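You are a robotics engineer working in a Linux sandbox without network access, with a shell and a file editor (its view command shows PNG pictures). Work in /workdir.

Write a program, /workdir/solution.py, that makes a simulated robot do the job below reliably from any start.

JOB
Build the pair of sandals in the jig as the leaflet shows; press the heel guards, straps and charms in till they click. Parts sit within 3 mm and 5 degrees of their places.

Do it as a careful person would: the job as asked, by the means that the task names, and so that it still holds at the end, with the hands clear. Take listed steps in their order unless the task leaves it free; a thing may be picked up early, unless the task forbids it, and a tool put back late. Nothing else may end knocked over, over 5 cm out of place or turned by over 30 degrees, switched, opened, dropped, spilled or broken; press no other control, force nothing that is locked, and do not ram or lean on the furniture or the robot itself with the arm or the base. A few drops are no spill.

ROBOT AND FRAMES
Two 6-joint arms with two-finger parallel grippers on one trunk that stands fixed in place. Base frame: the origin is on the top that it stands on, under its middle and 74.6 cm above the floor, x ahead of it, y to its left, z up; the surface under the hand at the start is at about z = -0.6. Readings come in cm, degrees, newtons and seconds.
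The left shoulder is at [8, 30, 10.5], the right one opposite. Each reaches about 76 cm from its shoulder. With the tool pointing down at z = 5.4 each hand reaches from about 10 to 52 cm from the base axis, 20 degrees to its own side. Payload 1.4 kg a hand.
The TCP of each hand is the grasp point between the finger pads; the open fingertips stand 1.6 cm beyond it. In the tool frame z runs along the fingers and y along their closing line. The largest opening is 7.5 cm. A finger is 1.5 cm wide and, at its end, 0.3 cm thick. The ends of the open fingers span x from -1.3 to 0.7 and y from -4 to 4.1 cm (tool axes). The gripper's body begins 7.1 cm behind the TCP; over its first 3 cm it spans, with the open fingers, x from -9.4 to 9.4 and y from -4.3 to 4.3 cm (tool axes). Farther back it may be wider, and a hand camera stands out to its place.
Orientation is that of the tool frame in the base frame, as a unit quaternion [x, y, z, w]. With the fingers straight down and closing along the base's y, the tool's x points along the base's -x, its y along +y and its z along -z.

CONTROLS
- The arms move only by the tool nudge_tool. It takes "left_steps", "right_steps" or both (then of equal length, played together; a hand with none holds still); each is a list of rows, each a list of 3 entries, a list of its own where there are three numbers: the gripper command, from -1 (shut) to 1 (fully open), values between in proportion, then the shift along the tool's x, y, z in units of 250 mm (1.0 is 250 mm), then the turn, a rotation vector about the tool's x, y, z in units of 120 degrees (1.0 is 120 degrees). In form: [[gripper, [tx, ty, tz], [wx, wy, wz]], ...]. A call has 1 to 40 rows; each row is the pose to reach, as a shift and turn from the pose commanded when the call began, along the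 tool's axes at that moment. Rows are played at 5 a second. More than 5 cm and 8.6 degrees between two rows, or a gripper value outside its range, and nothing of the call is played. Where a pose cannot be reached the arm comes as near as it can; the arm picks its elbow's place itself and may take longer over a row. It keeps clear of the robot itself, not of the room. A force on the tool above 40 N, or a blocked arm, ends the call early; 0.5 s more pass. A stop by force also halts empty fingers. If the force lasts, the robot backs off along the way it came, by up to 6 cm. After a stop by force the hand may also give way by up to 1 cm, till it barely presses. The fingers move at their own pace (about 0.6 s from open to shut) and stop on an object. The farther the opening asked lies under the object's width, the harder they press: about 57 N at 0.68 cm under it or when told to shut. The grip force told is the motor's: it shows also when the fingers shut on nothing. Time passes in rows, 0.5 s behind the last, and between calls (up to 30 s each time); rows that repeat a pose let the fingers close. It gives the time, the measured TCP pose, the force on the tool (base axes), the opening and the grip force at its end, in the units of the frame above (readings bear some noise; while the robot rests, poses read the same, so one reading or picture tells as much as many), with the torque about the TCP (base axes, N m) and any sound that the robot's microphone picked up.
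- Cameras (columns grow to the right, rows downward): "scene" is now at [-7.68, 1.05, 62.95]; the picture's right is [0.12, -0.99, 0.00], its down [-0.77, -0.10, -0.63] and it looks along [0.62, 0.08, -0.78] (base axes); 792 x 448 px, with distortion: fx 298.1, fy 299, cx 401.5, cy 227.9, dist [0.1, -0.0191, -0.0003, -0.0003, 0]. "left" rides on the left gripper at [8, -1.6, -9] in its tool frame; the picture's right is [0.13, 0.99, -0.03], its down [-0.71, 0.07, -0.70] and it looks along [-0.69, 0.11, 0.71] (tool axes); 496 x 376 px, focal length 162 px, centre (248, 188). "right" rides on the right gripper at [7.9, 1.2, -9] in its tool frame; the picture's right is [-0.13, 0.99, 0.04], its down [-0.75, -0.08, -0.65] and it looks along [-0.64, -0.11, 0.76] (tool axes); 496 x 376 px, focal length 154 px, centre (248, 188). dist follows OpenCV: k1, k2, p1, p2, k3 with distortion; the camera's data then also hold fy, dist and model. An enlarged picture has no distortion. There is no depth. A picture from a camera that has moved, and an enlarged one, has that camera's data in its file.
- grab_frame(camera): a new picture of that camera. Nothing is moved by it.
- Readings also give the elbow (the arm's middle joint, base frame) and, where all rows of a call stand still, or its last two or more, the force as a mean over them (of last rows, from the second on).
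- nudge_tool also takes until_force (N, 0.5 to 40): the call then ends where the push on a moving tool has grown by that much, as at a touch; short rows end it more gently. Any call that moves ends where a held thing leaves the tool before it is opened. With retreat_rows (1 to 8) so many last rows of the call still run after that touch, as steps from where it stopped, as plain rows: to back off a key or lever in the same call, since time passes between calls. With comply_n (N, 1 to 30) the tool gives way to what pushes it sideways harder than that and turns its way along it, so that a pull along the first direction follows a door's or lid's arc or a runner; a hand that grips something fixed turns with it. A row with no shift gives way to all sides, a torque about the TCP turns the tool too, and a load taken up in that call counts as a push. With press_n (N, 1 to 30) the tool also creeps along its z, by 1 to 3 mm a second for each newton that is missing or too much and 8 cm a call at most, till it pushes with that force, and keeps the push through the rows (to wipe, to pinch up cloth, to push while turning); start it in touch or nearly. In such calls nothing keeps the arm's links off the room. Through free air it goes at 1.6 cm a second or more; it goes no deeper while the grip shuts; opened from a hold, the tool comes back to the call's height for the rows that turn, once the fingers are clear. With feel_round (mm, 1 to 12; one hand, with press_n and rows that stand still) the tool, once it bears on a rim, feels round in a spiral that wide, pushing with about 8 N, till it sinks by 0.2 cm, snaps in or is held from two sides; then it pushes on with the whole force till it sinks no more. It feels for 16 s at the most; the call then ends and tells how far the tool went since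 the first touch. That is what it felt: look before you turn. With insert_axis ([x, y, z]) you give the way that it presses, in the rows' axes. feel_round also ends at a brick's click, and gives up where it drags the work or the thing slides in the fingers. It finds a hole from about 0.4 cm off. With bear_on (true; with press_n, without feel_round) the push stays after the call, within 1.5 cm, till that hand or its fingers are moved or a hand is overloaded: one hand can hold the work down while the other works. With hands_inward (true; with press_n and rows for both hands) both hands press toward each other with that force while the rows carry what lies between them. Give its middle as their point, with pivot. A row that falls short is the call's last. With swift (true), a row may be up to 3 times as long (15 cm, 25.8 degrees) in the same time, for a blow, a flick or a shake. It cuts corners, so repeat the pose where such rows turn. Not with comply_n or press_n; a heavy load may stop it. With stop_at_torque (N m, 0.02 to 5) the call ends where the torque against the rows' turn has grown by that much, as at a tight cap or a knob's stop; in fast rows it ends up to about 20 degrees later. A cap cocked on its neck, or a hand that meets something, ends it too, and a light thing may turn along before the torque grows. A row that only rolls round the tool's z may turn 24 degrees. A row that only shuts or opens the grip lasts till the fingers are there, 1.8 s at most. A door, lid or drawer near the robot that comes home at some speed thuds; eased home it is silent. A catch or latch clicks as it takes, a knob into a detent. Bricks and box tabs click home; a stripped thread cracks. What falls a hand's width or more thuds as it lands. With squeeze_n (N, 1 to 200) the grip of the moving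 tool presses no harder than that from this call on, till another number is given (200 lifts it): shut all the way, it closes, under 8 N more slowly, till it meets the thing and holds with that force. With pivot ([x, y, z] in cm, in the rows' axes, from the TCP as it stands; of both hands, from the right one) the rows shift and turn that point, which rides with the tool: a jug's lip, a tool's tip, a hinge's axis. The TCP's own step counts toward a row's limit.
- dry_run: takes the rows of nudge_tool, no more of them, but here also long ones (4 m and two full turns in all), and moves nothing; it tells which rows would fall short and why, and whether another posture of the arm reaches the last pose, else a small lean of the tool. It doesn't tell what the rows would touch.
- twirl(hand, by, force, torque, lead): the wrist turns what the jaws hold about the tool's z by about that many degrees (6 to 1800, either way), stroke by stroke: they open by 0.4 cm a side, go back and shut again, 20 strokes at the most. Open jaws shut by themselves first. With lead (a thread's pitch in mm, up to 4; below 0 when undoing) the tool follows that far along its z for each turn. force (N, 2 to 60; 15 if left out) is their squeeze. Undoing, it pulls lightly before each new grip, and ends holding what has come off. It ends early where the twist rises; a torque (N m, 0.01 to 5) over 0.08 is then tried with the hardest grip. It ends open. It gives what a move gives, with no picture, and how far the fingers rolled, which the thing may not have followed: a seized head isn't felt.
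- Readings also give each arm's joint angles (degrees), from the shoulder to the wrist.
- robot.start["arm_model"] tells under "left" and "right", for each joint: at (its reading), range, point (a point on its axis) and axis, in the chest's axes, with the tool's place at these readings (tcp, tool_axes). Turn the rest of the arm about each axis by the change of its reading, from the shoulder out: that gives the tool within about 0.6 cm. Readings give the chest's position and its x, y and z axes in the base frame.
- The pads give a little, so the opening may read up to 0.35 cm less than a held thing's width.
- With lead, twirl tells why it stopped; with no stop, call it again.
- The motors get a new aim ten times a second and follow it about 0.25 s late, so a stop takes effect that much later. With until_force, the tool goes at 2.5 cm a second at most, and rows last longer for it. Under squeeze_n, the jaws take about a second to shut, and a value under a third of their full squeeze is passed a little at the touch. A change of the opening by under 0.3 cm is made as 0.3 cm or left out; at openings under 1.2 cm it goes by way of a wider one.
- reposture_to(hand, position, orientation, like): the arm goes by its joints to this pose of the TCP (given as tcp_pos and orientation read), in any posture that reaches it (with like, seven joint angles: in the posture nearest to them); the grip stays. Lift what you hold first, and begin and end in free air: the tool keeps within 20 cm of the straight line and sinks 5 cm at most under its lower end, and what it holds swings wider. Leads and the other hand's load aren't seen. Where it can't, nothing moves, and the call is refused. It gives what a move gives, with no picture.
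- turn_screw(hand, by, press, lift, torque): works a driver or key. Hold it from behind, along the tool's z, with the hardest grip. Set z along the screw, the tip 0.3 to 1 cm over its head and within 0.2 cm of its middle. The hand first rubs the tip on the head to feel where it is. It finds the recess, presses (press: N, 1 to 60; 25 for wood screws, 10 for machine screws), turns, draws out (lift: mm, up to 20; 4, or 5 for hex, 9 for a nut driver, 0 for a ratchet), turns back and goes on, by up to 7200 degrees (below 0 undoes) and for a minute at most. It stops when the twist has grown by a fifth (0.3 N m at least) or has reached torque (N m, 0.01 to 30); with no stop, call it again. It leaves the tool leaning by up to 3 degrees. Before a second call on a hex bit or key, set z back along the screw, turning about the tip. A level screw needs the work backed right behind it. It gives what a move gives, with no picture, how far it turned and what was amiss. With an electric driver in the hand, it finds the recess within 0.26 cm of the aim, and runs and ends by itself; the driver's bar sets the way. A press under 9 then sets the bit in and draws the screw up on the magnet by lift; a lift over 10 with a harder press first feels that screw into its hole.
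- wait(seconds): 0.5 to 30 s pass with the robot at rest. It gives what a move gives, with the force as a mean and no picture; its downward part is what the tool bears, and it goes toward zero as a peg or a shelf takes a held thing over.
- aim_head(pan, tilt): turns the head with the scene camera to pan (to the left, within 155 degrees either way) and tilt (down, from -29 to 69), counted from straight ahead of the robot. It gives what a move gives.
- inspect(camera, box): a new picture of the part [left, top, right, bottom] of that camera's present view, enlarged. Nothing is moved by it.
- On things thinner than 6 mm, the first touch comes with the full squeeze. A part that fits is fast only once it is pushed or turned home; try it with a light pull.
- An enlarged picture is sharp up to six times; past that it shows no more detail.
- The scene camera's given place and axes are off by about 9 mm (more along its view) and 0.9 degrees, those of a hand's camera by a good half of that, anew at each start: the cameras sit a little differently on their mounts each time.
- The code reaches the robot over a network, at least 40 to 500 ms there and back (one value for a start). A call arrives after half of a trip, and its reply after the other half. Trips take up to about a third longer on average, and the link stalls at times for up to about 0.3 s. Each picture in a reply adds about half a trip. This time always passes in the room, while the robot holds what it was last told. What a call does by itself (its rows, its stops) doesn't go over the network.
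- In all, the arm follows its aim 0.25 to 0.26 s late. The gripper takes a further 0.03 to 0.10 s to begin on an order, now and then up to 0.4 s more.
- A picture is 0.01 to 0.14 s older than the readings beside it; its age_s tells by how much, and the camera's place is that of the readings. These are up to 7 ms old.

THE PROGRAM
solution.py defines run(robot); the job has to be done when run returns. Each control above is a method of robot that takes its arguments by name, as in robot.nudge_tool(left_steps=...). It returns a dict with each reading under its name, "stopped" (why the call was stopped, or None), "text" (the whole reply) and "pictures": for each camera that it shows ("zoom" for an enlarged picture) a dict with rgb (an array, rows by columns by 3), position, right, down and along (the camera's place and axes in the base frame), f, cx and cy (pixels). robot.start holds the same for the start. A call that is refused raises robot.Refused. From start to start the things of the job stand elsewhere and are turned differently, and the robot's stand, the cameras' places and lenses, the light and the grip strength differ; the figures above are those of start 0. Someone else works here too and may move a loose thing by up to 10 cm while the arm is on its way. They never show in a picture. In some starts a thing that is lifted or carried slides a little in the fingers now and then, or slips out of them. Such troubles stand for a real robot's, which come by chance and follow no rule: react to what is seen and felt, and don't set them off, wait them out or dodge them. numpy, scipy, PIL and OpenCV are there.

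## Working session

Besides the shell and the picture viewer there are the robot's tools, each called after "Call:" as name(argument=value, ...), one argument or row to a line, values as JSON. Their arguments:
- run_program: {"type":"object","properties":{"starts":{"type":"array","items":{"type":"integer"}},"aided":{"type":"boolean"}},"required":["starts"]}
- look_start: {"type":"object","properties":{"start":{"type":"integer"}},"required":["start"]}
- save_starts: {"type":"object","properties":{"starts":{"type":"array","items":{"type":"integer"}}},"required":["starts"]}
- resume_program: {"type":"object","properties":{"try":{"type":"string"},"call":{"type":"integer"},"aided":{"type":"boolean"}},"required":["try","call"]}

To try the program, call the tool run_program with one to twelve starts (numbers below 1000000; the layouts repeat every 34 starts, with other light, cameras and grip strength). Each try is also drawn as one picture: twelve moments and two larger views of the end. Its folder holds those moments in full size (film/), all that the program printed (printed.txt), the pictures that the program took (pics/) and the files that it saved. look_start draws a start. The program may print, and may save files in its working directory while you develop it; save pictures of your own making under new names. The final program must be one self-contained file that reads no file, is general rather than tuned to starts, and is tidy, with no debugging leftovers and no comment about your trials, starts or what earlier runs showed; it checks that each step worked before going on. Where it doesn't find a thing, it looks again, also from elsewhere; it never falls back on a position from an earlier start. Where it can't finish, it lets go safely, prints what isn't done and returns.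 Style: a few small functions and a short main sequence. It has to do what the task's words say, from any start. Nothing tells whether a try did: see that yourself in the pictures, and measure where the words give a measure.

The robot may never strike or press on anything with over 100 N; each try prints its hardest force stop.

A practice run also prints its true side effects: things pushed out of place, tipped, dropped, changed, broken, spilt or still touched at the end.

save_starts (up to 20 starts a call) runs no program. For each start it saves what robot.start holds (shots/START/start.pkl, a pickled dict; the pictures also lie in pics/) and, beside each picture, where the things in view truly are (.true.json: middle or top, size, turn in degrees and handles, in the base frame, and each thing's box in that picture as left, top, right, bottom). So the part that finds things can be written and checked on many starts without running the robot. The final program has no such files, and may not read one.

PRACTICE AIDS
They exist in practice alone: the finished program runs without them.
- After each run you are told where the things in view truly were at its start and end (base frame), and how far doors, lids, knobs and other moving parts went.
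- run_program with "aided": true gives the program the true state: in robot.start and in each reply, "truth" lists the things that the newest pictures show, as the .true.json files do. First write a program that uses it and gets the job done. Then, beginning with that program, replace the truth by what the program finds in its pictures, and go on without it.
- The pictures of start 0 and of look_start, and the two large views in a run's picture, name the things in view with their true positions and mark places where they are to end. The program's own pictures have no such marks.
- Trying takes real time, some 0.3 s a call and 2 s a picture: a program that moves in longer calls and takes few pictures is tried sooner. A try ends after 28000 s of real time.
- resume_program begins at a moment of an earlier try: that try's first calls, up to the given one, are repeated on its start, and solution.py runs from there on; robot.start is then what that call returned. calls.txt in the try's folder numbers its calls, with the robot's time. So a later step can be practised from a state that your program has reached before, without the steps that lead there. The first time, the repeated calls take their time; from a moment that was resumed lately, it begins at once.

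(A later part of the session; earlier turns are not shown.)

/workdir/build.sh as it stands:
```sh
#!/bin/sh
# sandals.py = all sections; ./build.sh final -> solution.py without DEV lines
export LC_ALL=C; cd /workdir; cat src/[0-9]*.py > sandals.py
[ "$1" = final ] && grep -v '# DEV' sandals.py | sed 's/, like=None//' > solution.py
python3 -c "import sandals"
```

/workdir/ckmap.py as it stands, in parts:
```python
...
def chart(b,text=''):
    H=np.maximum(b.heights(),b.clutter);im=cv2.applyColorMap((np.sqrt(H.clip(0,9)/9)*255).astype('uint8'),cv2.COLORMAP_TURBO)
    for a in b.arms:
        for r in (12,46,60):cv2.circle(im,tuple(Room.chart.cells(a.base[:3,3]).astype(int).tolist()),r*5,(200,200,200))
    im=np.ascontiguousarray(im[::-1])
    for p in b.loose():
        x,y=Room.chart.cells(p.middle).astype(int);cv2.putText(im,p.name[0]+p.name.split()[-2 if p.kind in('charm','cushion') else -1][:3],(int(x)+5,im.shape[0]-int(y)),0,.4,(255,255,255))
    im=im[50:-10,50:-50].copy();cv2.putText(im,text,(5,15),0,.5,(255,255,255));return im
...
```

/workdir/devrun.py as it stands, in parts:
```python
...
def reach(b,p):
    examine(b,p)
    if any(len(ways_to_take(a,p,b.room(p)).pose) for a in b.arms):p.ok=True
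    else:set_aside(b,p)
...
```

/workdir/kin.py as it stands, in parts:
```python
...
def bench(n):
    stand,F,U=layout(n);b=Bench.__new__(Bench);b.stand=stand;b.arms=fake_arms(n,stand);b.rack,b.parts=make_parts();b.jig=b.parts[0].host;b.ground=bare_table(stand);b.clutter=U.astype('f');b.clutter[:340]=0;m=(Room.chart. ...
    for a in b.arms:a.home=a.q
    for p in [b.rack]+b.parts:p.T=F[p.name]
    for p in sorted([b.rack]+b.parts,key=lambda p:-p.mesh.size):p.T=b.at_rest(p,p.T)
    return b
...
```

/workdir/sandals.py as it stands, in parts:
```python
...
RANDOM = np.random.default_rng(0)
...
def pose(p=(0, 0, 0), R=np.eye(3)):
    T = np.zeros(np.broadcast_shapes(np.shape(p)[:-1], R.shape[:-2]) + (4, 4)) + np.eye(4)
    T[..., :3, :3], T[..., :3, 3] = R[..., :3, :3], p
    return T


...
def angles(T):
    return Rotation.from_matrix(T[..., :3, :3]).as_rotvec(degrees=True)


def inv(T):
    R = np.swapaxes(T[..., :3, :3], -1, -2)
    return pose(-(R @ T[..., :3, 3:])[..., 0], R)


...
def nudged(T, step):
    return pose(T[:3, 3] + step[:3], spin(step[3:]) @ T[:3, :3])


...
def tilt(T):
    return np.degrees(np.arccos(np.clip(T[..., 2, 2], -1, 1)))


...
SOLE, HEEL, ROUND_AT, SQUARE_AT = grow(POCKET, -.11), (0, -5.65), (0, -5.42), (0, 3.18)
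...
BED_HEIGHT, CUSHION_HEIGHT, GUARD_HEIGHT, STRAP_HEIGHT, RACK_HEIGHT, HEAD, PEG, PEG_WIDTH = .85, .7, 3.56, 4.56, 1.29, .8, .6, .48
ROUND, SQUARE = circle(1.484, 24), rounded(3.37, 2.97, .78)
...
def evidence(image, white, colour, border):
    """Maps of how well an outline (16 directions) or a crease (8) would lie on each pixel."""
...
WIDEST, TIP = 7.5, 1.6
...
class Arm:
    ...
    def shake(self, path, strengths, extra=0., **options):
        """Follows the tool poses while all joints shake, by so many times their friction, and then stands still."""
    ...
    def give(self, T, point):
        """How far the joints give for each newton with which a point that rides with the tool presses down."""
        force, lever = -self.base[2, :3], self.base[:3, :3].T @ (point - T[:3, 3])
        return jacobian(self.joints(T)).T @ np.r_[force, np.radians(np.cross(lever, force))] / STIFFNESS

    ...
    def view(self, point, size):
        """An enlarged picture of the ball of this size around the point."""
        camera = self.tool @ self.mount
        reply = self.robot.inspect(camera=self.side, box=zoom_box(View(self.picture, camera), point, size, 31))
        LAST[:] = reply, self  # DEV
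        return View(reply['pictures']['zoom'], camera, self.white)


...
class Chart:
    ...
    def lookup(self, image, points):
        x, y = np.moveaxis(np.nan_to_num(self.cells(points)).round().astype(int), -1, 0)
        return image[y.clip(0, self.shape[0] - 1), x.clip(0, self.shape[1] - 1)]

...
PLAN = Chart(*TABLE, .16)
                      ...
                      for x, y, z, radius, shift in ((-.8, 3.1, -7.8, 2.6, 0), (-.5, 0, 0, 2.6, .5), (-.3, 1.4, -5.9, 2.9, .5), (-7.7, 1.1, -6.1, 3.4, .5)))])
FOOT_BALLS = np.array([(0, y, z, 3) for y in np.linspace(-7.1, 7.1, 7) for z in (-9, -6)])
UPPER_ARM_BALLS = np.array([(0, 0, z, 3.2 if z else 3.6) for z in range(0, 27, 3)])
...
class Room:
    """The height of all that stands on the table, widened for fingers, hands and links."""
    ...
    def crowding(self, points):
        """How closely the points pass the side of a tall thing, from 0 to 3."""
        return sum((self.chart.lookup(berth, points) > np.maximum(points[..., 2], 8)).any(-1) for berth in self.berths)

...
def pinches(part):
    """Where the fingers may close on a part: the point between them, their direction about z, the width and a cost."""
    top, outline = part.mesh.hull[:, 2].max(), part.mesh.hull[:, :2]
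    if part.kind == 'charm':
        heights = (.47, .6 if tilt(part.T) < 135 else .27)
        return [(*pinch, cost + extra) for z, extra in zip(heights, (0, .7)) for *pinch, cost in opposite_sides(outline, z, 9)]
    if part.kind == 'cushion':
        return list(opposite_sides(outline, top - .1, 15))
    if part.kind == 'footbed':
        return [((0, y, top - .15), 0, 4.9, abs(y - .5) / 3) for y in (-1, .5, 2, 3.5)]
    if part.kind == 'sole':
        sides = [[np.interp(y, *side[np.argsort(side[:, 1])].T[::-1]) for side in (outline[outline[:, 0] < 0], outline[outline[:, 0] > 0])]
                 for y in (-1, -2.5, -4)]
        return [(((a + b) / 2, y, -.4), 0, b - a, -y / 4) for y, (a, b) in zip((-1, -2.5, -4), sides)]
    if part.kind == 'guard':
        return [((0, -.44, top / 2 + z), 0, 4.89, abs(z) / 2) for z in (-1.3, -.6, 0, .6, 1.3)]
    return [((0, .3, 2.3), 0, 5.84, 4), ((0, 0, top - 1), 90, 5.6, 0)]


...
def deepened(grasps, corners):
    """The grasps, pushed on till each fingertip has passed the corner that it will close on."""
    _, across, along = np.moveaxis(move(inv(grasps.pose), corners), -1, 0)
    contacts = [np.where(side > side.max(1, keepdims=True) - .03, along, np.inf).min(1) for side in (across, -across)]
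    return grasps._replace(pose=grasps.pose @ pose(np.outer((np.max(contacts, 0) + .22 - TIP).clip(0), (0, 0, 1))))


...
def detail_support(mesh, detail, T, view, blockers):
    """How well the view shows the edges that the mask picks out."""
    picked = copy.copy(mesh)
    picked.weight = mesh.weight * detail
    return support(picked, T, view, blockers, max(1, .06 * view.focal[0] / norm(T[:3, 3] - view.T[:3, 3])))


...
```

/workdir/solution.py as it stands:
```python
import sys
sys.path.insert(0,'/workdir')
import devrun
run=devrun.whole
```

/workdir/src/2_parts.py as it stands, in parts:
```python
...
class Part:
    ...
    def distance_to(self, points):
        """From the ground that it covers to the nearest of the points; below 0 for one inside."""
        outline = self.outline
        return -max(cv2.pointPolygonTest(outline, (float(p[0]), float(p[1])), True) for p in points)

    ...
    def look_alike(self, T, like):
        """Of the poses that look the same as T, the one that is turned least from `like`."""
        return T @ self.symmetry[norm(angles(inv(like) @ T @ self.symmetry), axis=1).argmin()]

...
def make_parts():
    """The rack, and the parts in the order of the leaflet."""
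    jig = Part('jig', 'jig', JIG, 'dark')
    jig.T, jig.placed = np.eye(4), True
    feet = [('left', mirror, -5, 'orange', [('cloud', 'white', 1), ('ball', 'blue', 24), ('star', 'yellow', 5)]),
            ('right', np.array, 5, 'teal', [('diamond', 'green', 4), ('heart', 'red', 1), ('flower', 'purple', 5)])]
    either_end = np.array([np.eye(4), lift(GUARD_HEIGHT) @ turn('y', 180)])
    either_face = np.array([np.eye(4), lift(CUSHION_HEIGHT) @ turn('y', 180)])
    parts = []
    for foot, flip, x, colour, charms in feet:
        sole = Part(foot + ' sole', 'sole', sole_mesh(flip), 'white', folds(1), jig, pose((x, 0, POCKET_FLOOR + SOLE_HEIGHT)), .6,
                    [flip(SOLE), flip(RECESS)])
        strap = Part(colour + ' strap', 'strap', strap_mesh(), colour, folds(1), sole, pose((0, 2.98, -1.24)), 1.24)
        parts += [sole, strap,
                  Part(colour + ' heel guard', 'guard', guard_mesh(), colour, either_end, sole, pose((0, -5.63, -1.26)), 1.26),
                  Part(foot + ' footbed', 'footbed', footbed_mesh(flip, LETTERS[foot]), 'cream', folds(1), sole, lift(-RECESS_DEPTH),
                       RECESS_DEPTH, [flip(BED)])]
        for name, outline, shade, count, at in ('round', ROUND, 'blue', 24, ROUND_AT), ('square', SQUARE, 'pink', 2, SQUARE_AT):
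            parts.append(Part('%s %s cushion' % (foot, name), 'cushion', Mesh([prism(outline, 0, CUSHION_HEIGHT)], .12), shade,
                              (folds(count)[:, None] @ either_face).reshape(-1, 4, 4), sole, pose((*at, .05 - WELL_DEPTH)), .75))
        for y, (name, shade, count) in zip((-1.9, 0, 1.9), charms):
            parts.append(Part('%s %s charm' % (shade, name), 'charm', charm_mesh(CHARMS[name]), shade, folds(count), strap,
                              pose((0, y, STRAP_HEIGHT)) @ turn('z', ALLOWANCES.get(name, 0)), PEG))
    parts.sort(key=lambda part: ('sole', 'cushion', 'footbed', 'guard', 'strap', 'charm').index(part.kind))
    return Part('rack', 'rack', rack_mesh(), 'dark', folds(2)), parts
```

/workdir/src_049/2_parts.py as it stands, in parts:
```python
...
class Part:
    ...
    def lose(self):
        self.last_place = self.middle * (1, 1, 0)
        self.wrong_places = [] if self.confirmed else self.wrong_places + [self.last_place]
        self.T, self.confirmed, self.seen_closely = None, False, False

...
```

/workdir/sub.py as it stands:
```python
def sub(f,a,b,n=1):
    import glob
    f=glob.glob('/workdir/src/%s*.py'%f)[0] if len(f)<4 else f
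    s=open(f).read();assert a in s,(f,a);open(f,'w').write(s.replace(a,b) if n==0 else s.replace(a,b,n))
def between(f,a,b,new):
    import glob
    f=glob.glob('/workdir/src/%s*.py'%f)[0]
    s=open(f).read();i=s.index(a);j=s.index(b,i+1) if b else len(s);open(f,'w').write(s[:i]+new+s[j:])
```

```bash
cd /workdir; ./build.sh final; wc -l solution.py; for n in 120 125 130 140; do awk -v n=$n 'length>n' solution.py | wc -l; done; python3 -c "import black" 2>&1 | tail -1; python3 -c "import pyflakes" 2>&1 | tail -1; awk 'length>130{print FILENAME":"FNR": "$0}' solution.py | cut -d: -f2-
```

```text
2495 solution.py
132
85
48
17
ModuleNotFoundError: No module named 'black'
ModuleNotFoundError: No module named 'pyflakes'
208:            'right': [(-.45, -6.15), (-.1, -6.15), (-.1, -5.3), (.1, -5.3), (.1, -6.15), (.47, -6.15), (.47, -4.4), (.3, -4.22), (-.45, -4.22)]}
225:     return Mesh([*layers, cavity(flip(RECESS), -RECESS_DEPTH, 0), *wells, *slots], .25, shown, [ring(flip(RECESS), -RECESS_DEPTH)])
242:     band = loft(*[np.array([(o[0], -2.8, o[1]), (o[0], 2.8, o[1]), (i[0], 2.8, i[1]), (i[0], -2.8, i[1])]) for o, i in zip(outer, inner)])
275:     'heart': both_halves(np.array([(0, -.773), (.086, -.69), (.742, .021), (.819, .256), (.745, .524), (.52, .7), (.226, .703), (0, .531)])),
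347:         return all(norm((point - at)[:2]) > 1.5 for at in self.wrong_places + list(BOLTS) * (self.colour == 'white' and not self.carried))
358:         self.T, self.wrong_places, self.confirmed, self.seen_closely = None, self.wrong_places * (not self.confirmed), False, False
384:                   Part(foot + ' footbed', 'footbed', footbed_mesh(flip, LETTERS[foot]), 'cream', folds(1), sole, lift(-RECESS_DEPTH),
720:         self.given_base, self.given_mount = stand @ self.mounting, inv(self.tool_reading(robot.start)) @ inv(self.mounting) @ camera_pose(self.picture)
789:             felt = [move(self.place(at + self.errors(at, push)), finger_points(0))[:, 2].min() - JIG_TOP for at, push in self.touches]
796:         return {self.side + '_steps': [[self.opening / 3.75 - 1, (s[:3, 3] / 25).tolist(), (w / 120).tolist()] for s, w in zip(steps, angles(steps))]}
934:         cv2.warpAffine(tile['rgb'], np.c_[zoom * np.eye(2), first - low + (zoom - 1) / 2], size, rgb, borderMode=cv2.BORDER_TRANSPARENT)
1022:         likeness = cv2.GaussianBlur(shade * allowed, (0, 0), sigma) - .8 * cv2.blur(shade, (int(7 * sigma),) * 2) * (part.kind != 'rack')
1055:             found.append(best_pose(part, poses, close, reach, (.5, .5, .5, 8, 8, 10) if raised and part.outlines else (.5, .5, .1, 2, 2, 10), 2))
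1136: HAND_BALLS = np.array([(8.4, 1.9, -10.8, 2.9, 0), (-5.8, 0, -9.3, 5.8, 0), *((x, y * side, z, radius, shift * side) for side in (-1, 1)
1137:                       for x, y, z, radius, shift in ((-.8, 3.1, -7.8, 2.6, 0), (-.5, 0, 0, 2.6, .5), (-.3, 1.4, -5.9, 2.9, .5), (-7.7, 1.1, -6.1, 3.4, .5)))])
1147:     local = {1: [(0, 0, 0), (0, 0, 9), (0, 0, 18)], 2: [(0, 0, 0), (-6, 0, 3), (-6, 0, 10), (-6, 0, 17)], 3: [(0, 0, 0), (-4.5, 0, 6)], 5: [(0, 0, 0)]}
1157:         self.wide, *self.berths = (cv2.dilate(heights, cv2.getStructuringElement(cv2.MORPH_ELLIPSE, (n, n))) for n in (9, 13, 17, 23))
1212:     gaps = [norm(hand[..., None, :] - move(T, balls[:, :3])[..., None, :, :], axis=-1) - balls[:, 3] - doubt for T, balls, doubt in pieces]
1265:         if (free > needed - .3).all() and crowding.max() <= crowding[[0, -1]].max() and clear[clear.argmax():].all() and clear[:8].any():
1286:     for turned, shoulder in sorted(itertools.product(range(-60, 61, 10), range(-30, 21, 10)), key=lambda way: abs(np.subtract(way, wanted)) @ (3, 1)):
1303:     aside, lean, twist, spot = np.transpose(list(itertools.product((0, -45, 45), range(-30, 46, 15), range(-90, 91, 30), range(4))))
1457:         return [part for part in self.parts if part.T is not None and not part.placed and all(part is not arm.load for arm in self.arms)]
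1485:         return [other for other in self.neighbours(part, 0) if other.middle[2] > part.middle[2] + .3 and other.mesh.size < part.mesh.size]
1490:         behind = [other for other in others if abs(other.middle[0]) < 22 and other.middle[1] > (9 if other.kind == 'charm' else 19)]
1505:         near = [other for other in self.things()[1:] if other is not thing and thing.distance_to([*other.outline, other.middle]) < 3]
1506:         return np.vstack([move(arm.tool, finger_triangles(arm.width)), *(move(lift(.06) @ other.T, other.mesh.tri) for other in near)])
1572:         ways = [(self.look_over, part.last_places[-1:]), (part.follow_hint, [.24] * 3), (self.look_over, sorted(unknown, key=norm)[:5] + first),
1611:                'strap': [*(((x, 0, 3.3), 90, 5.6, abs(x)) for x in (-2.3, -1.3, 1.3, 2.3)), *(((0, y, 2.6), 0, 5.84, 4) for y in (-1.7, 1.7))]}
1626:             yield (*centre, z), angle, np.ptp(along), 8 * skew + .7 * (max(np.ptp(a), np.ptp(b)) < .25 * np.ptp(along)) + np.ptp(along) / 2
1640:         sides = [[np.interp(y, *side[np.argsort(side[:, 1])].T[::-1]) for side in (outline[outline[:, 0] < 0], outline[outline[:, 0] > 0])]
1652:             for (point, angle, width, cost), flip, (x, depth, pad_cost), margin in itertools.product(points, (-90, 90), pads, margins)]
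1681:         sets.append(endways(make_grasps([((-GUARD_HEIGHT / 2, y, x), 0, GUARD_HEIGHT, 3) for x, y in arc(2.35, 205, 335, 3)], pitches, PADS[:1])))
1683:     return deepened(grasps, part.mesh.hull) if part.kind == 'charm' else grasps._replace(width=grasps.width * np.cos(np.radians(roll)))
1771:     too_narrow = np.outer(is_seat, abs(grasps.pose[:, 0, 1]) > .7) & (part.kind == 'strap')  # squeezed across, it misses its slots
1883:         if np.diff(overlaps).max() <= 0 and overlaps[-1] == 0 and to_edge[1] > min(to_edge[0], 6) and reach[1] < max(reach[0], 24):
1884:             yield length * way, 2 * max(reach[1], 10) - 2 * min(Room.chart.lookup(space, places[1]), 3.5) - length / 2 + RANDOM.uniform(0, 3)
1898:     """For each slide that the arm can make, the best way: the cost, the arm, its tool's first pose and step, and the part's step."""
1899:     options = [(point, step + (back - .4) * unit(step), cost + extra) for step, cost in slides for point, extra, back in touch_points(part, unit(step))]
1923:     ways = sorted((way for arm in bench.arms if slides for way in pushes(arm, part, slides, room, without)), key=lambda way: way[0])
1953:     return part.kind == 'sole' and not filled and bench.jig.distance_to([T[:3, 3]]) < 0 and detail_support(part.mesh, wells, T, view, blockers) < -4
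2019:     """Sets of poses that a part may have near its supposed place, at rest or leaning on something, each with how unlikely it is."""
2022:         slants = pose(R=spin(np.array(list(itertools.product((-8, 0, 8), (-20, 0, 20), [0])) if slanting else [(0, 0, 0)], float)))
2053:             T = right_way_round(part, part.mesh, min(T @ folds(2), key=lambda way: norm(gap(way, part.T))), view, fingers, .15 * part.confirmed)
2223:                 arm.stir(lift(-depth) @ rim, move(rim, corners).mean(0), reach, 32 * reach / part.mesh.size * (part.kind != 'charm'), force)
2249:         for T in tipped_back(part, aim, .15, .08, lean), tipped_back(part, target, .13, -.45, lean), tipped_back(part, target, .03, -.6, 0):
2265:     costs = workable(arm, lift(plan.place.short + .15) @ poses, present_hold(arm), abs(leans)[:, None], bench.room(), handling.rise - .5)[:, 0]
2295:     costs = [workable(arm, lift(.6) @ pose([top]), grasps, grasps.cost[None] + (arm is not bench.active), bench.room(), 1)[0] for arm in bench.arms]
2380:     for way, parts in (lay_down, [part, *near]), (fetch, [part]), (slide, [part]), (lay_down, further), (fetch, further), (slide, further):
```

```bash
cd /workdir; cp -r src src_060b; cat > wrap.py <<'E'
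import ast,glob,io,tokenize,sys
W=120
def once(text,skip):
    lines=text.split('\n');toks=list(tokenize.generate_tokens(io.StringIO(text).readline))
    stack=[];cands={}
    for a,t in zip([None]+toks,toks):
        if stack and a and a.end[0]==t.start[0] and t.type not in(tokenize.COMMENT,tokenize.NL) and t.string not in ')]}':
            kind={'for':0,'if':1,'else':2,'and':3,'or':3}.get(t.string) if t.type==tokenize.NAME else None
            if kind is None and a.string==',' and stack[-1][1]!='sub':kind=2
            if kind is None and t.string in('+','&','|') and t.start[1]>a.end[1]:kind=6
            if kind is not None:cands.setdefault(t.start[0],[]).append((len(stack),kind,a.end[1],t.start[1],stack[-1][0]))
        if t.type==tokenize.OP and t.string in '([{':stack.append((t.end[1],'sub' if t.string=='[' and a.end==t.start and (a.type==tokenize.NAME or a.string in ')]') else ''))
        if t.type==tokenize.OP and t.string in ')]}':stack.pop()
    for n,l in enumerate(lines,1):
        if len(l)>W and '# DEV' not in l and l not in skip:
            ok=[(d*5+k+col/12-e/200+3*(len(l)-s<14),e,s,col) for d,k,e,s,col in cands.get(n,[]) if e<=W and col+len(l)-s<=W and col<=46]
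            if ok:
                _,e,s,col=min(ok);lines[n-1:n]=[l[:e],' '*col+l[s:]];return '\n'.join(lines)
            skip.add(l)
for f in sorted(glob.glob('src/[0-9]_*.py')):
    text=old=open(f).read();skip=set()
    while (new:=once(text,skip)):text=new
    assert ast.dump(ast.parse(old))==ast.dump(ast.parse(text))
    open(f,'w').write(text)
    for n,l in enumerate(text.split('\n'),1):
        if l in skip:print(f[4],l)
E
python3 wrap.py
```

```text
2 BED_HEIGHT, CUSHION_HEIGHT, GUARD_HEIGHT, STRAP_HEIGHT, RACK_HEIGHT, HEAD, PEG, PEG_WIDTH = .85, .7, 3.56, 4.56, 1.29, .8, .6, .48
2         self.T, self.wrong_places, self.confirmed, self.seen_closely = None, self.wrong_places * (not self.confirmed), False, False
2         for name, outline, shade, count, at in ('round', ROUND, 'blue', 24, ROUND_AT), ('square', SQUARE, 'pink', 2, SQUARE_AT):
3     windows = np.lib.stride_tricks.sliding_window_view(evidence(small, view.white, colour, r + 1), (2 * r + 1,) * 2, (1, 2))
4     places, axes = frames[..., :6, :3, 3], np.stack([frames[..., j, :3, 'xyz'.index(a)] for j, (a, _) in enumerate(LINKS)], -2)
4         self.given_base, self.given_mount = stand @ self.mounting, inv(self.tool_reading(robot.start)) @ inv(self.mounting) @ camera_pose(self.picture)
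4         self.sightings, self.touches, self.bias, self.opening, self.white = [], [], np.zeros(6), WIDEST, np.full(3, 150.)
4         """Glides to the goal till these points of the tool lie within the tolerance of their places. Returns the miss."""
4         steps = np.c_[reach * way.real, reach * way.imag, np.zeros((22, 3)), twist * np.sin(6 * np.pi * phase)] * size[:, None]
5     radii = PLAN.step * np.array([0, *ndimage.maximum(ndimage.distance_transform_edt(labels), labels, np.arange(count) + 1)])
6                       for x, y, z, radius, shift in ((-.8, 3.1, -7.8, 2.6, 0), (-.5, 0, 0, 2.6, .5), (-.3, 1.4, -5.9, 2.9, .5), (-7.7, 1.1, -6.1, 3.4, .5)))])
6         if (free > needed - .3).all() and crowding.max() <= crowding[[0, -1]].max() and clear[clear.argmax():].all() and clear[:8].any():
6     """Raises the arm out of the other one's way, swung outward and bowed forward by as nearly these angles as it can."""
6     aside, lean, twist, spot = np.transpose(list(itertools.product((0, -45, 45), range(-30, 46, 15), range(-90, 91, 30), range(4))))
7         """Takes a part's pose from a close look. A small unknown thing there was this part, and a large one ends beside it."""
7         """Loose parts that lie on this one or on the jig, or behind the jig where the sandals would bar the way to them."""
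7             cost += norm(point - arm.base[:3, 3]) / 12 + (arm is not self.active) + sum(5 * (sight @ way) ** 12 for way in tried)
7         """Ways to look for a part: where it was last, among unknown things, where the scene camera sees badly, and everywhere."""
8             yield (*centre, z), angle, np.ptp(along), 8 * skew + .7 * (max(np.ptp(a), np.ptp(b)) < .25 * np.ptp(along)) + np.ptp(along) / 2
8     return deepened(grasps, part.mesh.hull) if part.kind == 'charm' else grasps._replace(width=grasps.width * np.cos(np.radians(roll)))
8     """Sets of holds that will do to fetch a part: near its ends, askew, by a peg, or with the hand tipped toward one finger."""
8     The cheapest pairs are tried first, till there are enough, and if asked only till there is one per 'place' or 'grasp'.
8     too_narrow = np.outer(is_seat, abs(grasps.pose[:, 0, 1]) > .7) & (part.kind == 'strap')  # squeezed across, it misses its slots
8         if np.diff(overlaps).max() <= 0 and overlaps[-1] == 0 and to_edge[1] > min(to_edge[0], 6) and reach[1] < max(reach[0], 24):
8             yield length * way, 2 * max(reach[1], 10) - 2 * min(Room.chart.lookup(space, places[1]), 3.5) - length / 2 + RANDOM.uniform(0, 3)
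8     """Where the shut fingertips may start to push a part this way, with costs. A guard on its back rocks if pushed across."""
8     cost = part.mesh.size * (1 - (way[:2] @ normal) ** 2) + 16 * (part.kind == 'guard') * np.cross(way, part.T[:3, 2])[2] ** 2
8     """For each slide that the arm can make, the best way: the cost, the arm, its tool's first pose and step, and the part's step."""
9     """A strap's ends differ only by its tabs: the pose, turned round if these match better that way by more than the trust."""
9     return part.kind == 'sole' and not filled and bench.jig.distance_to([T[:3, 3]]) < 0 and detail_support(part.mesh, wells, T, view, blockers) < -4
9     """Sets of poses that a part may have near its supposed place, at rest or leaning on something, each with how unlikely it is."""
9         turns = Rotation.from_quat(RANDOM.normal(size=(4, 40 + 160 // len(part.symmetry), 4)).reshape(-1, 4)).as_matrix()
9     """Brings the hand over the pose and takes a last look at the part from there: its pose and the share of edges that match."""
9     """Opens the fingers and rises. Fingers that wedge in a recess are eased out of it, or they would lift the sandal."""
9     """Sets a heel guard's back behind the footbed and rights it, which guides it into its slot. Returns the seat's pose."""
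9     for way, parts in (lay_down, [part, *near]), (fetch, [part]), (slide, [part]), (lay_down, further), (fetch, further), (slide, further):
9     return aside < .5 and -.6 < high < limit and turned < 12 and not jammed and not (part.turned_over and tilt(part.T) > 90)
9     part.T, part.turned_over, part.presses = part.look_alike(part.T, part.T @ part.symmetry[int(tilt(part.T) < 90)]), True, 0
9     """What to do next, and to which part. All parts must be accounted for, since a stray one may lie in another's way."""
```

```bash
cd /workdir; python3 - <<'E'
from sub import *
sub('2_',"BED_HEIGHT, CUSHION_HEIGHT, GUARD_HEIGHT, STRAP_HEIGHT, RACK_HEIGHT, HEAD, PEG, PEG_WIDTH = .85, .7, 3.56, 4.56, 1.29, .8, .6, .48",
"BED_HEIGHT, CUSHION_HEIGHT, GUARD_HEIGHT, STRAP_HEIGHT, RACK_HEIGHT = .85, .7, 3.56, 4.56, 1.29\nHEAD, PEG, PEG_WIDTH = .8, .6, .48  # a charm's head is this high, its peg this long and wide")
sub('2_',"        self.T, self.wrong_places, self.confirmed, self.seen_closely = None, self.wrong_places * (not self.confirmed), False, False",
"        self.wrong_places = [] if self.confirmed else self.wrong_places\n        self.T, self.confirmed, self.seen_closely = None, False, False")
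sub('2_',"        for name, outline, shade, count, at in ('round', ROUND, 'blue', 24, ROUND_AT), ('square', SQUARE, 'pink', 2, SQUARE_AT):",
"        for name, outline, shade, count, at in cushions:")
sub('2_',"    either_end = np","    cushions = ('round', ROUND, 'blue', 24, ROUND_AT), ('square', SQUARE, 'pink', 2, SQUARE_AT)\n    either_end = np")
sub('3_',"    windows = np.lib.stride_tricks.sliding_window_view(evidence(small, view.white, colour, r + 1), (2 * r + 1,) * 2, (1, 2))",
"    maps = evidence(small, view.white, colour, r + 1)\n    windows = np.lib.stride_tricks.sliding_window_view(maps, (2 * r + 1,) * 2, (1, 2))")
sub('4_',"    places, axes = frames[..., :6, :3, 3], np.stack(","    places = frames[..., :6, :3, 3]\n    axes = np.stack(")
sub('4_',"        self.given_base, self.given_mount = stand @ self.mounting, inv(","        self.given_base = stand @ self.mounting\n        self.given_mount = inv(")
sub('4_',"        self.sightings, self.touches, self.bias, self.opening, self.white = [], [], np.zeros(6), WIDEST, np.full(3, 150.)",
"        self.sightings, self.touches, self.bias = [], [], np.zeros(6)\n        self.opening, self.white = WIDEST, np.full(3, 150.)")
sub('4_',"Glides to the goal till these points of the tool lie within the tolerance of their places. Returns the miss.","Glides to the goal till these points of the tool miss it by less than the tolerance. Returns the miss.")
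sub('4_',"""        steps = np.c_[reach * way.real, reach * way.imag, np.zeros((22, 3)), twist * np.sin(6 * np.pi * phase)] * size[:, None]
        self.shake(np.array([nudged(T, step) for step in steps]), np.full(22, 2.8), force * self.give(T, point))""",
"""        steps = np.c_[reach * way.real, reach * way.imag, np.zeros((22, 3)), twist * np.sin(6 * np.pi * phase)]
        path = np.array([nudged(T, step) for step in steps * size[:, None]])
        self.shake(path, np.full(22, 2.8), force * self.give(T, point))""")
sub('5_',"    radii = PLAN.step * np.array([0, *ndimage.maximum(ndimage.distance_transform_edt(labels), labels, np.arange(count) + 1)])",
"    to_rim = ndimage.distance_transform_edt(labels)\n    radii = PLAN.step * np.array([0, *ndimage.maximum(to_rim, labels, np.arange(count) + 1)])")
between('6_',"HAND_BALLS = np","FOOT_BALLS =","""FINGER_BALLS = np.array([(-.8, 3.1, -7.8, 2.6, 0), (-.5, 0, 0, 2.6, .5), (-.3, 1.4, -5.9, 2.9, .5),
                         (-7.7, 1.1, -6.1, 3.4, .5)])
HAND_BALLS = np.vstack([(8.4, 1.9, -10.8, 2.9, 0), (-5.8, 0, -9.3, 5.8, 0),
                        FINGER_BALLS, FINGER_BALLS * (1, -1, 1, 1, -1)])
""")
sub('6_',"""        if (free > needed - .3).all() and crowding.max() <= crowding[[0, -1]].max() and clear[clear.argmax():].all() and clear[:8].any():""",
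"""        gets_clear = clear[:8].any() and clear[clear.argmax():].all()
        if gets_clear and (free > needed - .3).all() and crowding.max() <= crowding[[0, -1]].max():""")
sub('6_',"Raises the arm out of the other one's way, swung outward and bowed forward by as nearly these angles as it can.","Raises the arm out of the other one's way, swung outward and bowed forward by about these angles.")
sub('6_',"    aside, lean, twist, spot = np.transpose(list(itertools.product((0, -45, 45), range(-30, 46, 15), range(-90, 91, 30), range(4))))",
"    choices = itertools.product((0, -45, 45), range(-30, 46, 15), range(-90, 91, 30), range(4))\n    aside, lean, twist, spot = np.transpose(list(choices))")
sub('7_',"Takes a part's pose from a close look. A small unknown thing there was this part, and a large one ends beside it.","Takes a part's pose from a close look, and clears its place of what was thought to be an unknown thing.")
sub('7_',"Loose parts that lie on this one or on the jig, or behind the jig where the sandals would bar the way to them.","Loose parts on this one or on the jig, or behind the jig where the sandals would bar the way to them.")
sub('7_',"(arm is not self.active) + sum(5 * (sight @ way) ** 12 for way in tried)","(arm is not self.active)\n            cost += sum(5 * (sight @ way) ** 12 for way in tried)")
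sub('7_',"Ways to look for a part: where it was last, among unknown things, where the scene camera sees badly, and everywhere.","Ways to look for a part: where it was last, among unknown things, in hidden places, and everywhere.")
sub('8_',"            yield (*centre, z), angle, np.ptp(along), 8 * skew + .7 * (max(np.ptp(a), np.ptp(b)) < .25 * np.ptp(along)) + np.ptp(along) / 2",
"            pointed = max(np.ptp(a), np.ptp(b)) < .25 * np.ptp(along)\n            yield (*centre, z), angle, np.ptp(along), 8 * skew + .7 * pointed + np.ptp(along) / 2")
sub('8_',"    return deepened(grasps, part.mesh.hull) if part.kind == 'charm' else grasps._replace(","    if part.kind == 'charm':\n        return deepened(grasps, part.mesh.hull)\n    return grasps._replace(")
sub('8_',"Sets of holds that will do to fetch a part: near its ends, askew, by a peg, or with the hand tipped toward one finger.","Sets of holds that will do to fetch a part: near its ends, askew, by a peg, or with the hand tipped.")
sub('8_',"    The cheapest pairs are tried first, till there are enough, and if asked only till there is one per 'place' or 'grasp'.","    The cheapest pairs are tried first, till there are enough, or if asked till there is one per 'place' or 'grasp'.")
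sub('8_',"    too_narrow = np.outer(is_seat, abs(grasps.pose[:, 0, 1]) > .7) & (part.kind == 'strap')  # squeezed across, it misses its slots",
"    # Squeezed across, a strap misses its slots\n    too_narrow = np.outer(is_seat, abs(grasps.pose[:, 0, 1]) > .7) & (part.kind == 'strap')")
sub('8_',"""        if np.diff(overlaps).max() <= 0 and overlaps[-1] == 0 and to_edge[1] > min(to_edge[0], 6) and reach[1] < max(reach[0], 24):
            yield length * way, 2 * max(reach[1], 10) - 2 * min(Room.chart.lookup(space, places[1]), 3.5) - length / 2 + RANDOM.uniform(0, 3)""",
"""        comes_free = np.diff(overlaps).max() <= 0 and overlaps[-1] == 0
        if comes_free and to_edge[1] > min(to_edge[0], 6) and reach[1] < max(reach[0], 24):
            around = min(Room.chart.lookup(space, places[1]), 3.5)
            yield length * way, 2 * max(reach[1], 10) - 2 * around - length / 2 + RANDOM.uniform(0, 3)""")
sub('8_',"Where the shut fingertips may start to push a part this way, with costs. A guard on its back rocks if pushed across.","Where the shut fingertips may start to push a part this way, with costs. A guard rocks if pushed across.")
sub('8_',"** 2) + 16 * (part.kind == 'guard')","** 2)\n    cost += 16 * (part.kind == 'guard')")
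sub('8_',"For each slide that the arm can make, the best way: the cost, the arm, its tool's first pose and step, and the part's step.","The arm's best way to make each slide: the cost, the arm, the tool's first pose and step, and the part's step.")
sub('9_',"A strap's ends differ only by its tabs: the pose, turned round if these match better that way by more than the trust.","A strap's ends differ only by its tabs: the pose, turned round if these match better so by over the trust.")
sub('9_',"    return part.kind == 'sole' and not filled and bench.jig.distance_to([T[:3, 3]]) < 0 and detail_support(part.mesh, wells, T, view, blockers) < -4",
"    in_doubt = part.kind == 'sole' and not filled and bench.jig.distance_to([T[:3, 3]]) < 0\n    return in_doubt and detail_support(part.mesh, wells, T, view, blockers) < -4")
sub('9_',"Sets of poses that a part may have near its supposed place, at rest or leaning on something, each with how unlikely it is.","Sets of poses that a part may have at its supposed place, at rest or leaning, each with how unlikely it is.")
sub('9_',"        turns = Rotation.from_quat(RANDOM.normal(size=(4, 40 + 160 // len(part.symmetry), 4)).reshape(-1, 4)).as_matrix()",
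"        turns = Rotation.from_quat(RANDOM.normal(size=(4 * (40 + 160 // len(part.symmetry)), 4))).as_matrix()")
sub('9_',"Brings the hand over the pose and takes a last look at the part from there: its pose and the share of edges that match.","Brings the hand over the pose and looks at the part once more: its pose and the share of edges that match.")
sub('9_',"Opens the fingers and rises. Fingers that wedge in a recess are eased out of it, or they would lift the sandal.","Opens the fingers and rises. Fingers that wedge in a recess are eased out, or they would lift the sandal.")
sub('9_',"Sets a heel guard's back behind the footbed and rights it, which guides it into its slot. Returns the seat's pose.","Sets a heel guard's back behind the footbed and rights it, so that it finds its slot. Returns the seat's pose.")
sub('9_',"    for way, parts in (lay_down, [part, *near]), (fetch, [part]), (slide, [part]), (lay_down, further), (fetch, further), (slide, further):",
"    for way, parts in [(lay_down, [part, *near]), (fetch, [part]), (slide, [part]),\n                       (lay_down, further), (fetch, further), (slide, further)]:")
sub('9_',"    return aside < .5 and -.6 < high < limit and turned < 12 and not jammed and not (part.turned_over and tilt(part.T) > 90)",
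"    upside_down = part.turned_over and tilt(part.T) > 90\n    return aside < .5 and -.6 < high < limit and turned < 12 and not jammed and not upside_down")
sub('9_',"    part.T, part.turned_over, part.presses = part.look_alike(part.T, part.T @ part.symmetry[int(tilt(part.T) < 90)]), True, 0",
"    part.T = part.look_alike(part.T, part.T @ part.symmetry[int(tilt(part.T) < 90)])\n    part.turned_over, part.presses = True, 0")
sub('9_',"What to do next, and to which part. All parts must be accounted for, since a stray one may lie in another's way.","What to do next, and to which part. All must be accounted for, since a stray one may lie in another's way.")
E
./build.sh final; awk 'length>120{print FNR": "$0}' solution.py; wc -l solution.py; diff <(cat src_060b/[0-9]_*.py) <(cat src/[0-9]_*.py) | grep "^>" | cut -c3- | awk '{print}' | head -330 | awk 'NR%1==0' > /tmp/d.txt; grep -n -B1 "^ \{30,\}" /tmp/d.txt | cut -d: -f2- | head -90 | sed 's/^[0-9]*-//'
```

```text
2612 solution.py
3, 3]) @ axis)[..., None] * axis
                                 for p in (self.points, self.tri))
-
 both_halves(np.array([(0, -.49), (.621, -.49), (.81, -.396), (.896, -.195), (.898, -.02),
                                   (.697, .195), (.487, .226),
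 both_halves(np.array([(0, -.773), (.086, -.69), (.742, .021), (.819, .256), (.745, .524), (.52, .7),
                                   (.226, .703), (0, .531)])),
-
            parts.append(Part('%s %s cushion' % (foot, name), 'cushion',
                              Mesh([prism(outline, 0, CUSHION_HEIGHT)], .12), shade,
                              (folds(count)[:, None] @ either_face).reshape(-1, 4, 4), sole,
                              pose((*at, .05 - WELL_DEPTH)), .75))
            parts.append(Part('%s %s charm' % (shade, name), 'charm', charm_mesh(CHARMS[name]), shade,
                              folds(count), strap,
-
 [[self.opening / 3.75 - 1, (s[:3, 3] / 25).tolist(), (w / 120).tolist()]
                                       for s, w in zip(steps, angles(steps))]}
-
        likeness = cv2.GaussianBlur(shade * allowed, (0, 0),
                                    sigma) - .8 * cv2.blur(shade, (int(7 * sigma),) * 2) * (part.kind != 'rack')
            found.append(best_pose(part, poses, close, reach, (.5, .5, .5, 8, 8, 10)
                                   if raised and part.outlines else (.5, .5, .1, 2, 2, 10), 2))
-
    partly_seen = ndimage.binary_dilation((areas > 5) & (y > 24) & ~tall,
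                                          iterations=12)  # a box may have the table's colour
-
        self.wide, *self.berths = (cv2.dilate(heights, cv2.getStructuringElement(cv2.MORPH_ELLIPSE, (n, n)))
                                   for n in (9, 13, 17, 23))
-
    for turned, shoulder in sorted(itertools.product(range(-60, 61, 10), range(-30, 21, 10)),
                                   key=lambda way: abs(np.subtract(way, wanted)) @ (3, 1)):
-
        sets.append(endways(make_grasps([((-GUARD_HEIGHT / 2, y, x), 0, GUARD_HEIGHT, 3)
                                         for x, y in arc(2.35, 205, 335, 3)], pitches, PADS[:1])))
-
, 2].min()) @ T,
                                 cost=place.cost + 3 + norm(slant) / 10)
            costs = np.minimum(costs,
                               handling_costs(arm, part, places, useful, room, one_per='place').min(1, initial=np.inf))
        overlaps = (Room.chart.lookup(room.fine,
                                      core + way * np.linspace(0, length, 14)[:, None, None]) > foot + .1).sum(1)
-
        costs = np.concatenate([np.full(8, 70),
                                *(ways_to_take(arm, moved, without, grasps).cost for arm in bench.arms)])
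-
        slants = pose(R=spin(np.array(list(itertools.product((-8, 0, 8), (-20, 0, 20), [0]))
                                      if slanting else [(0, 0, 0)], float)))
-
 norm(gap(way, part.T))), view,
                                fingers, .15 * part.confirmed)
```

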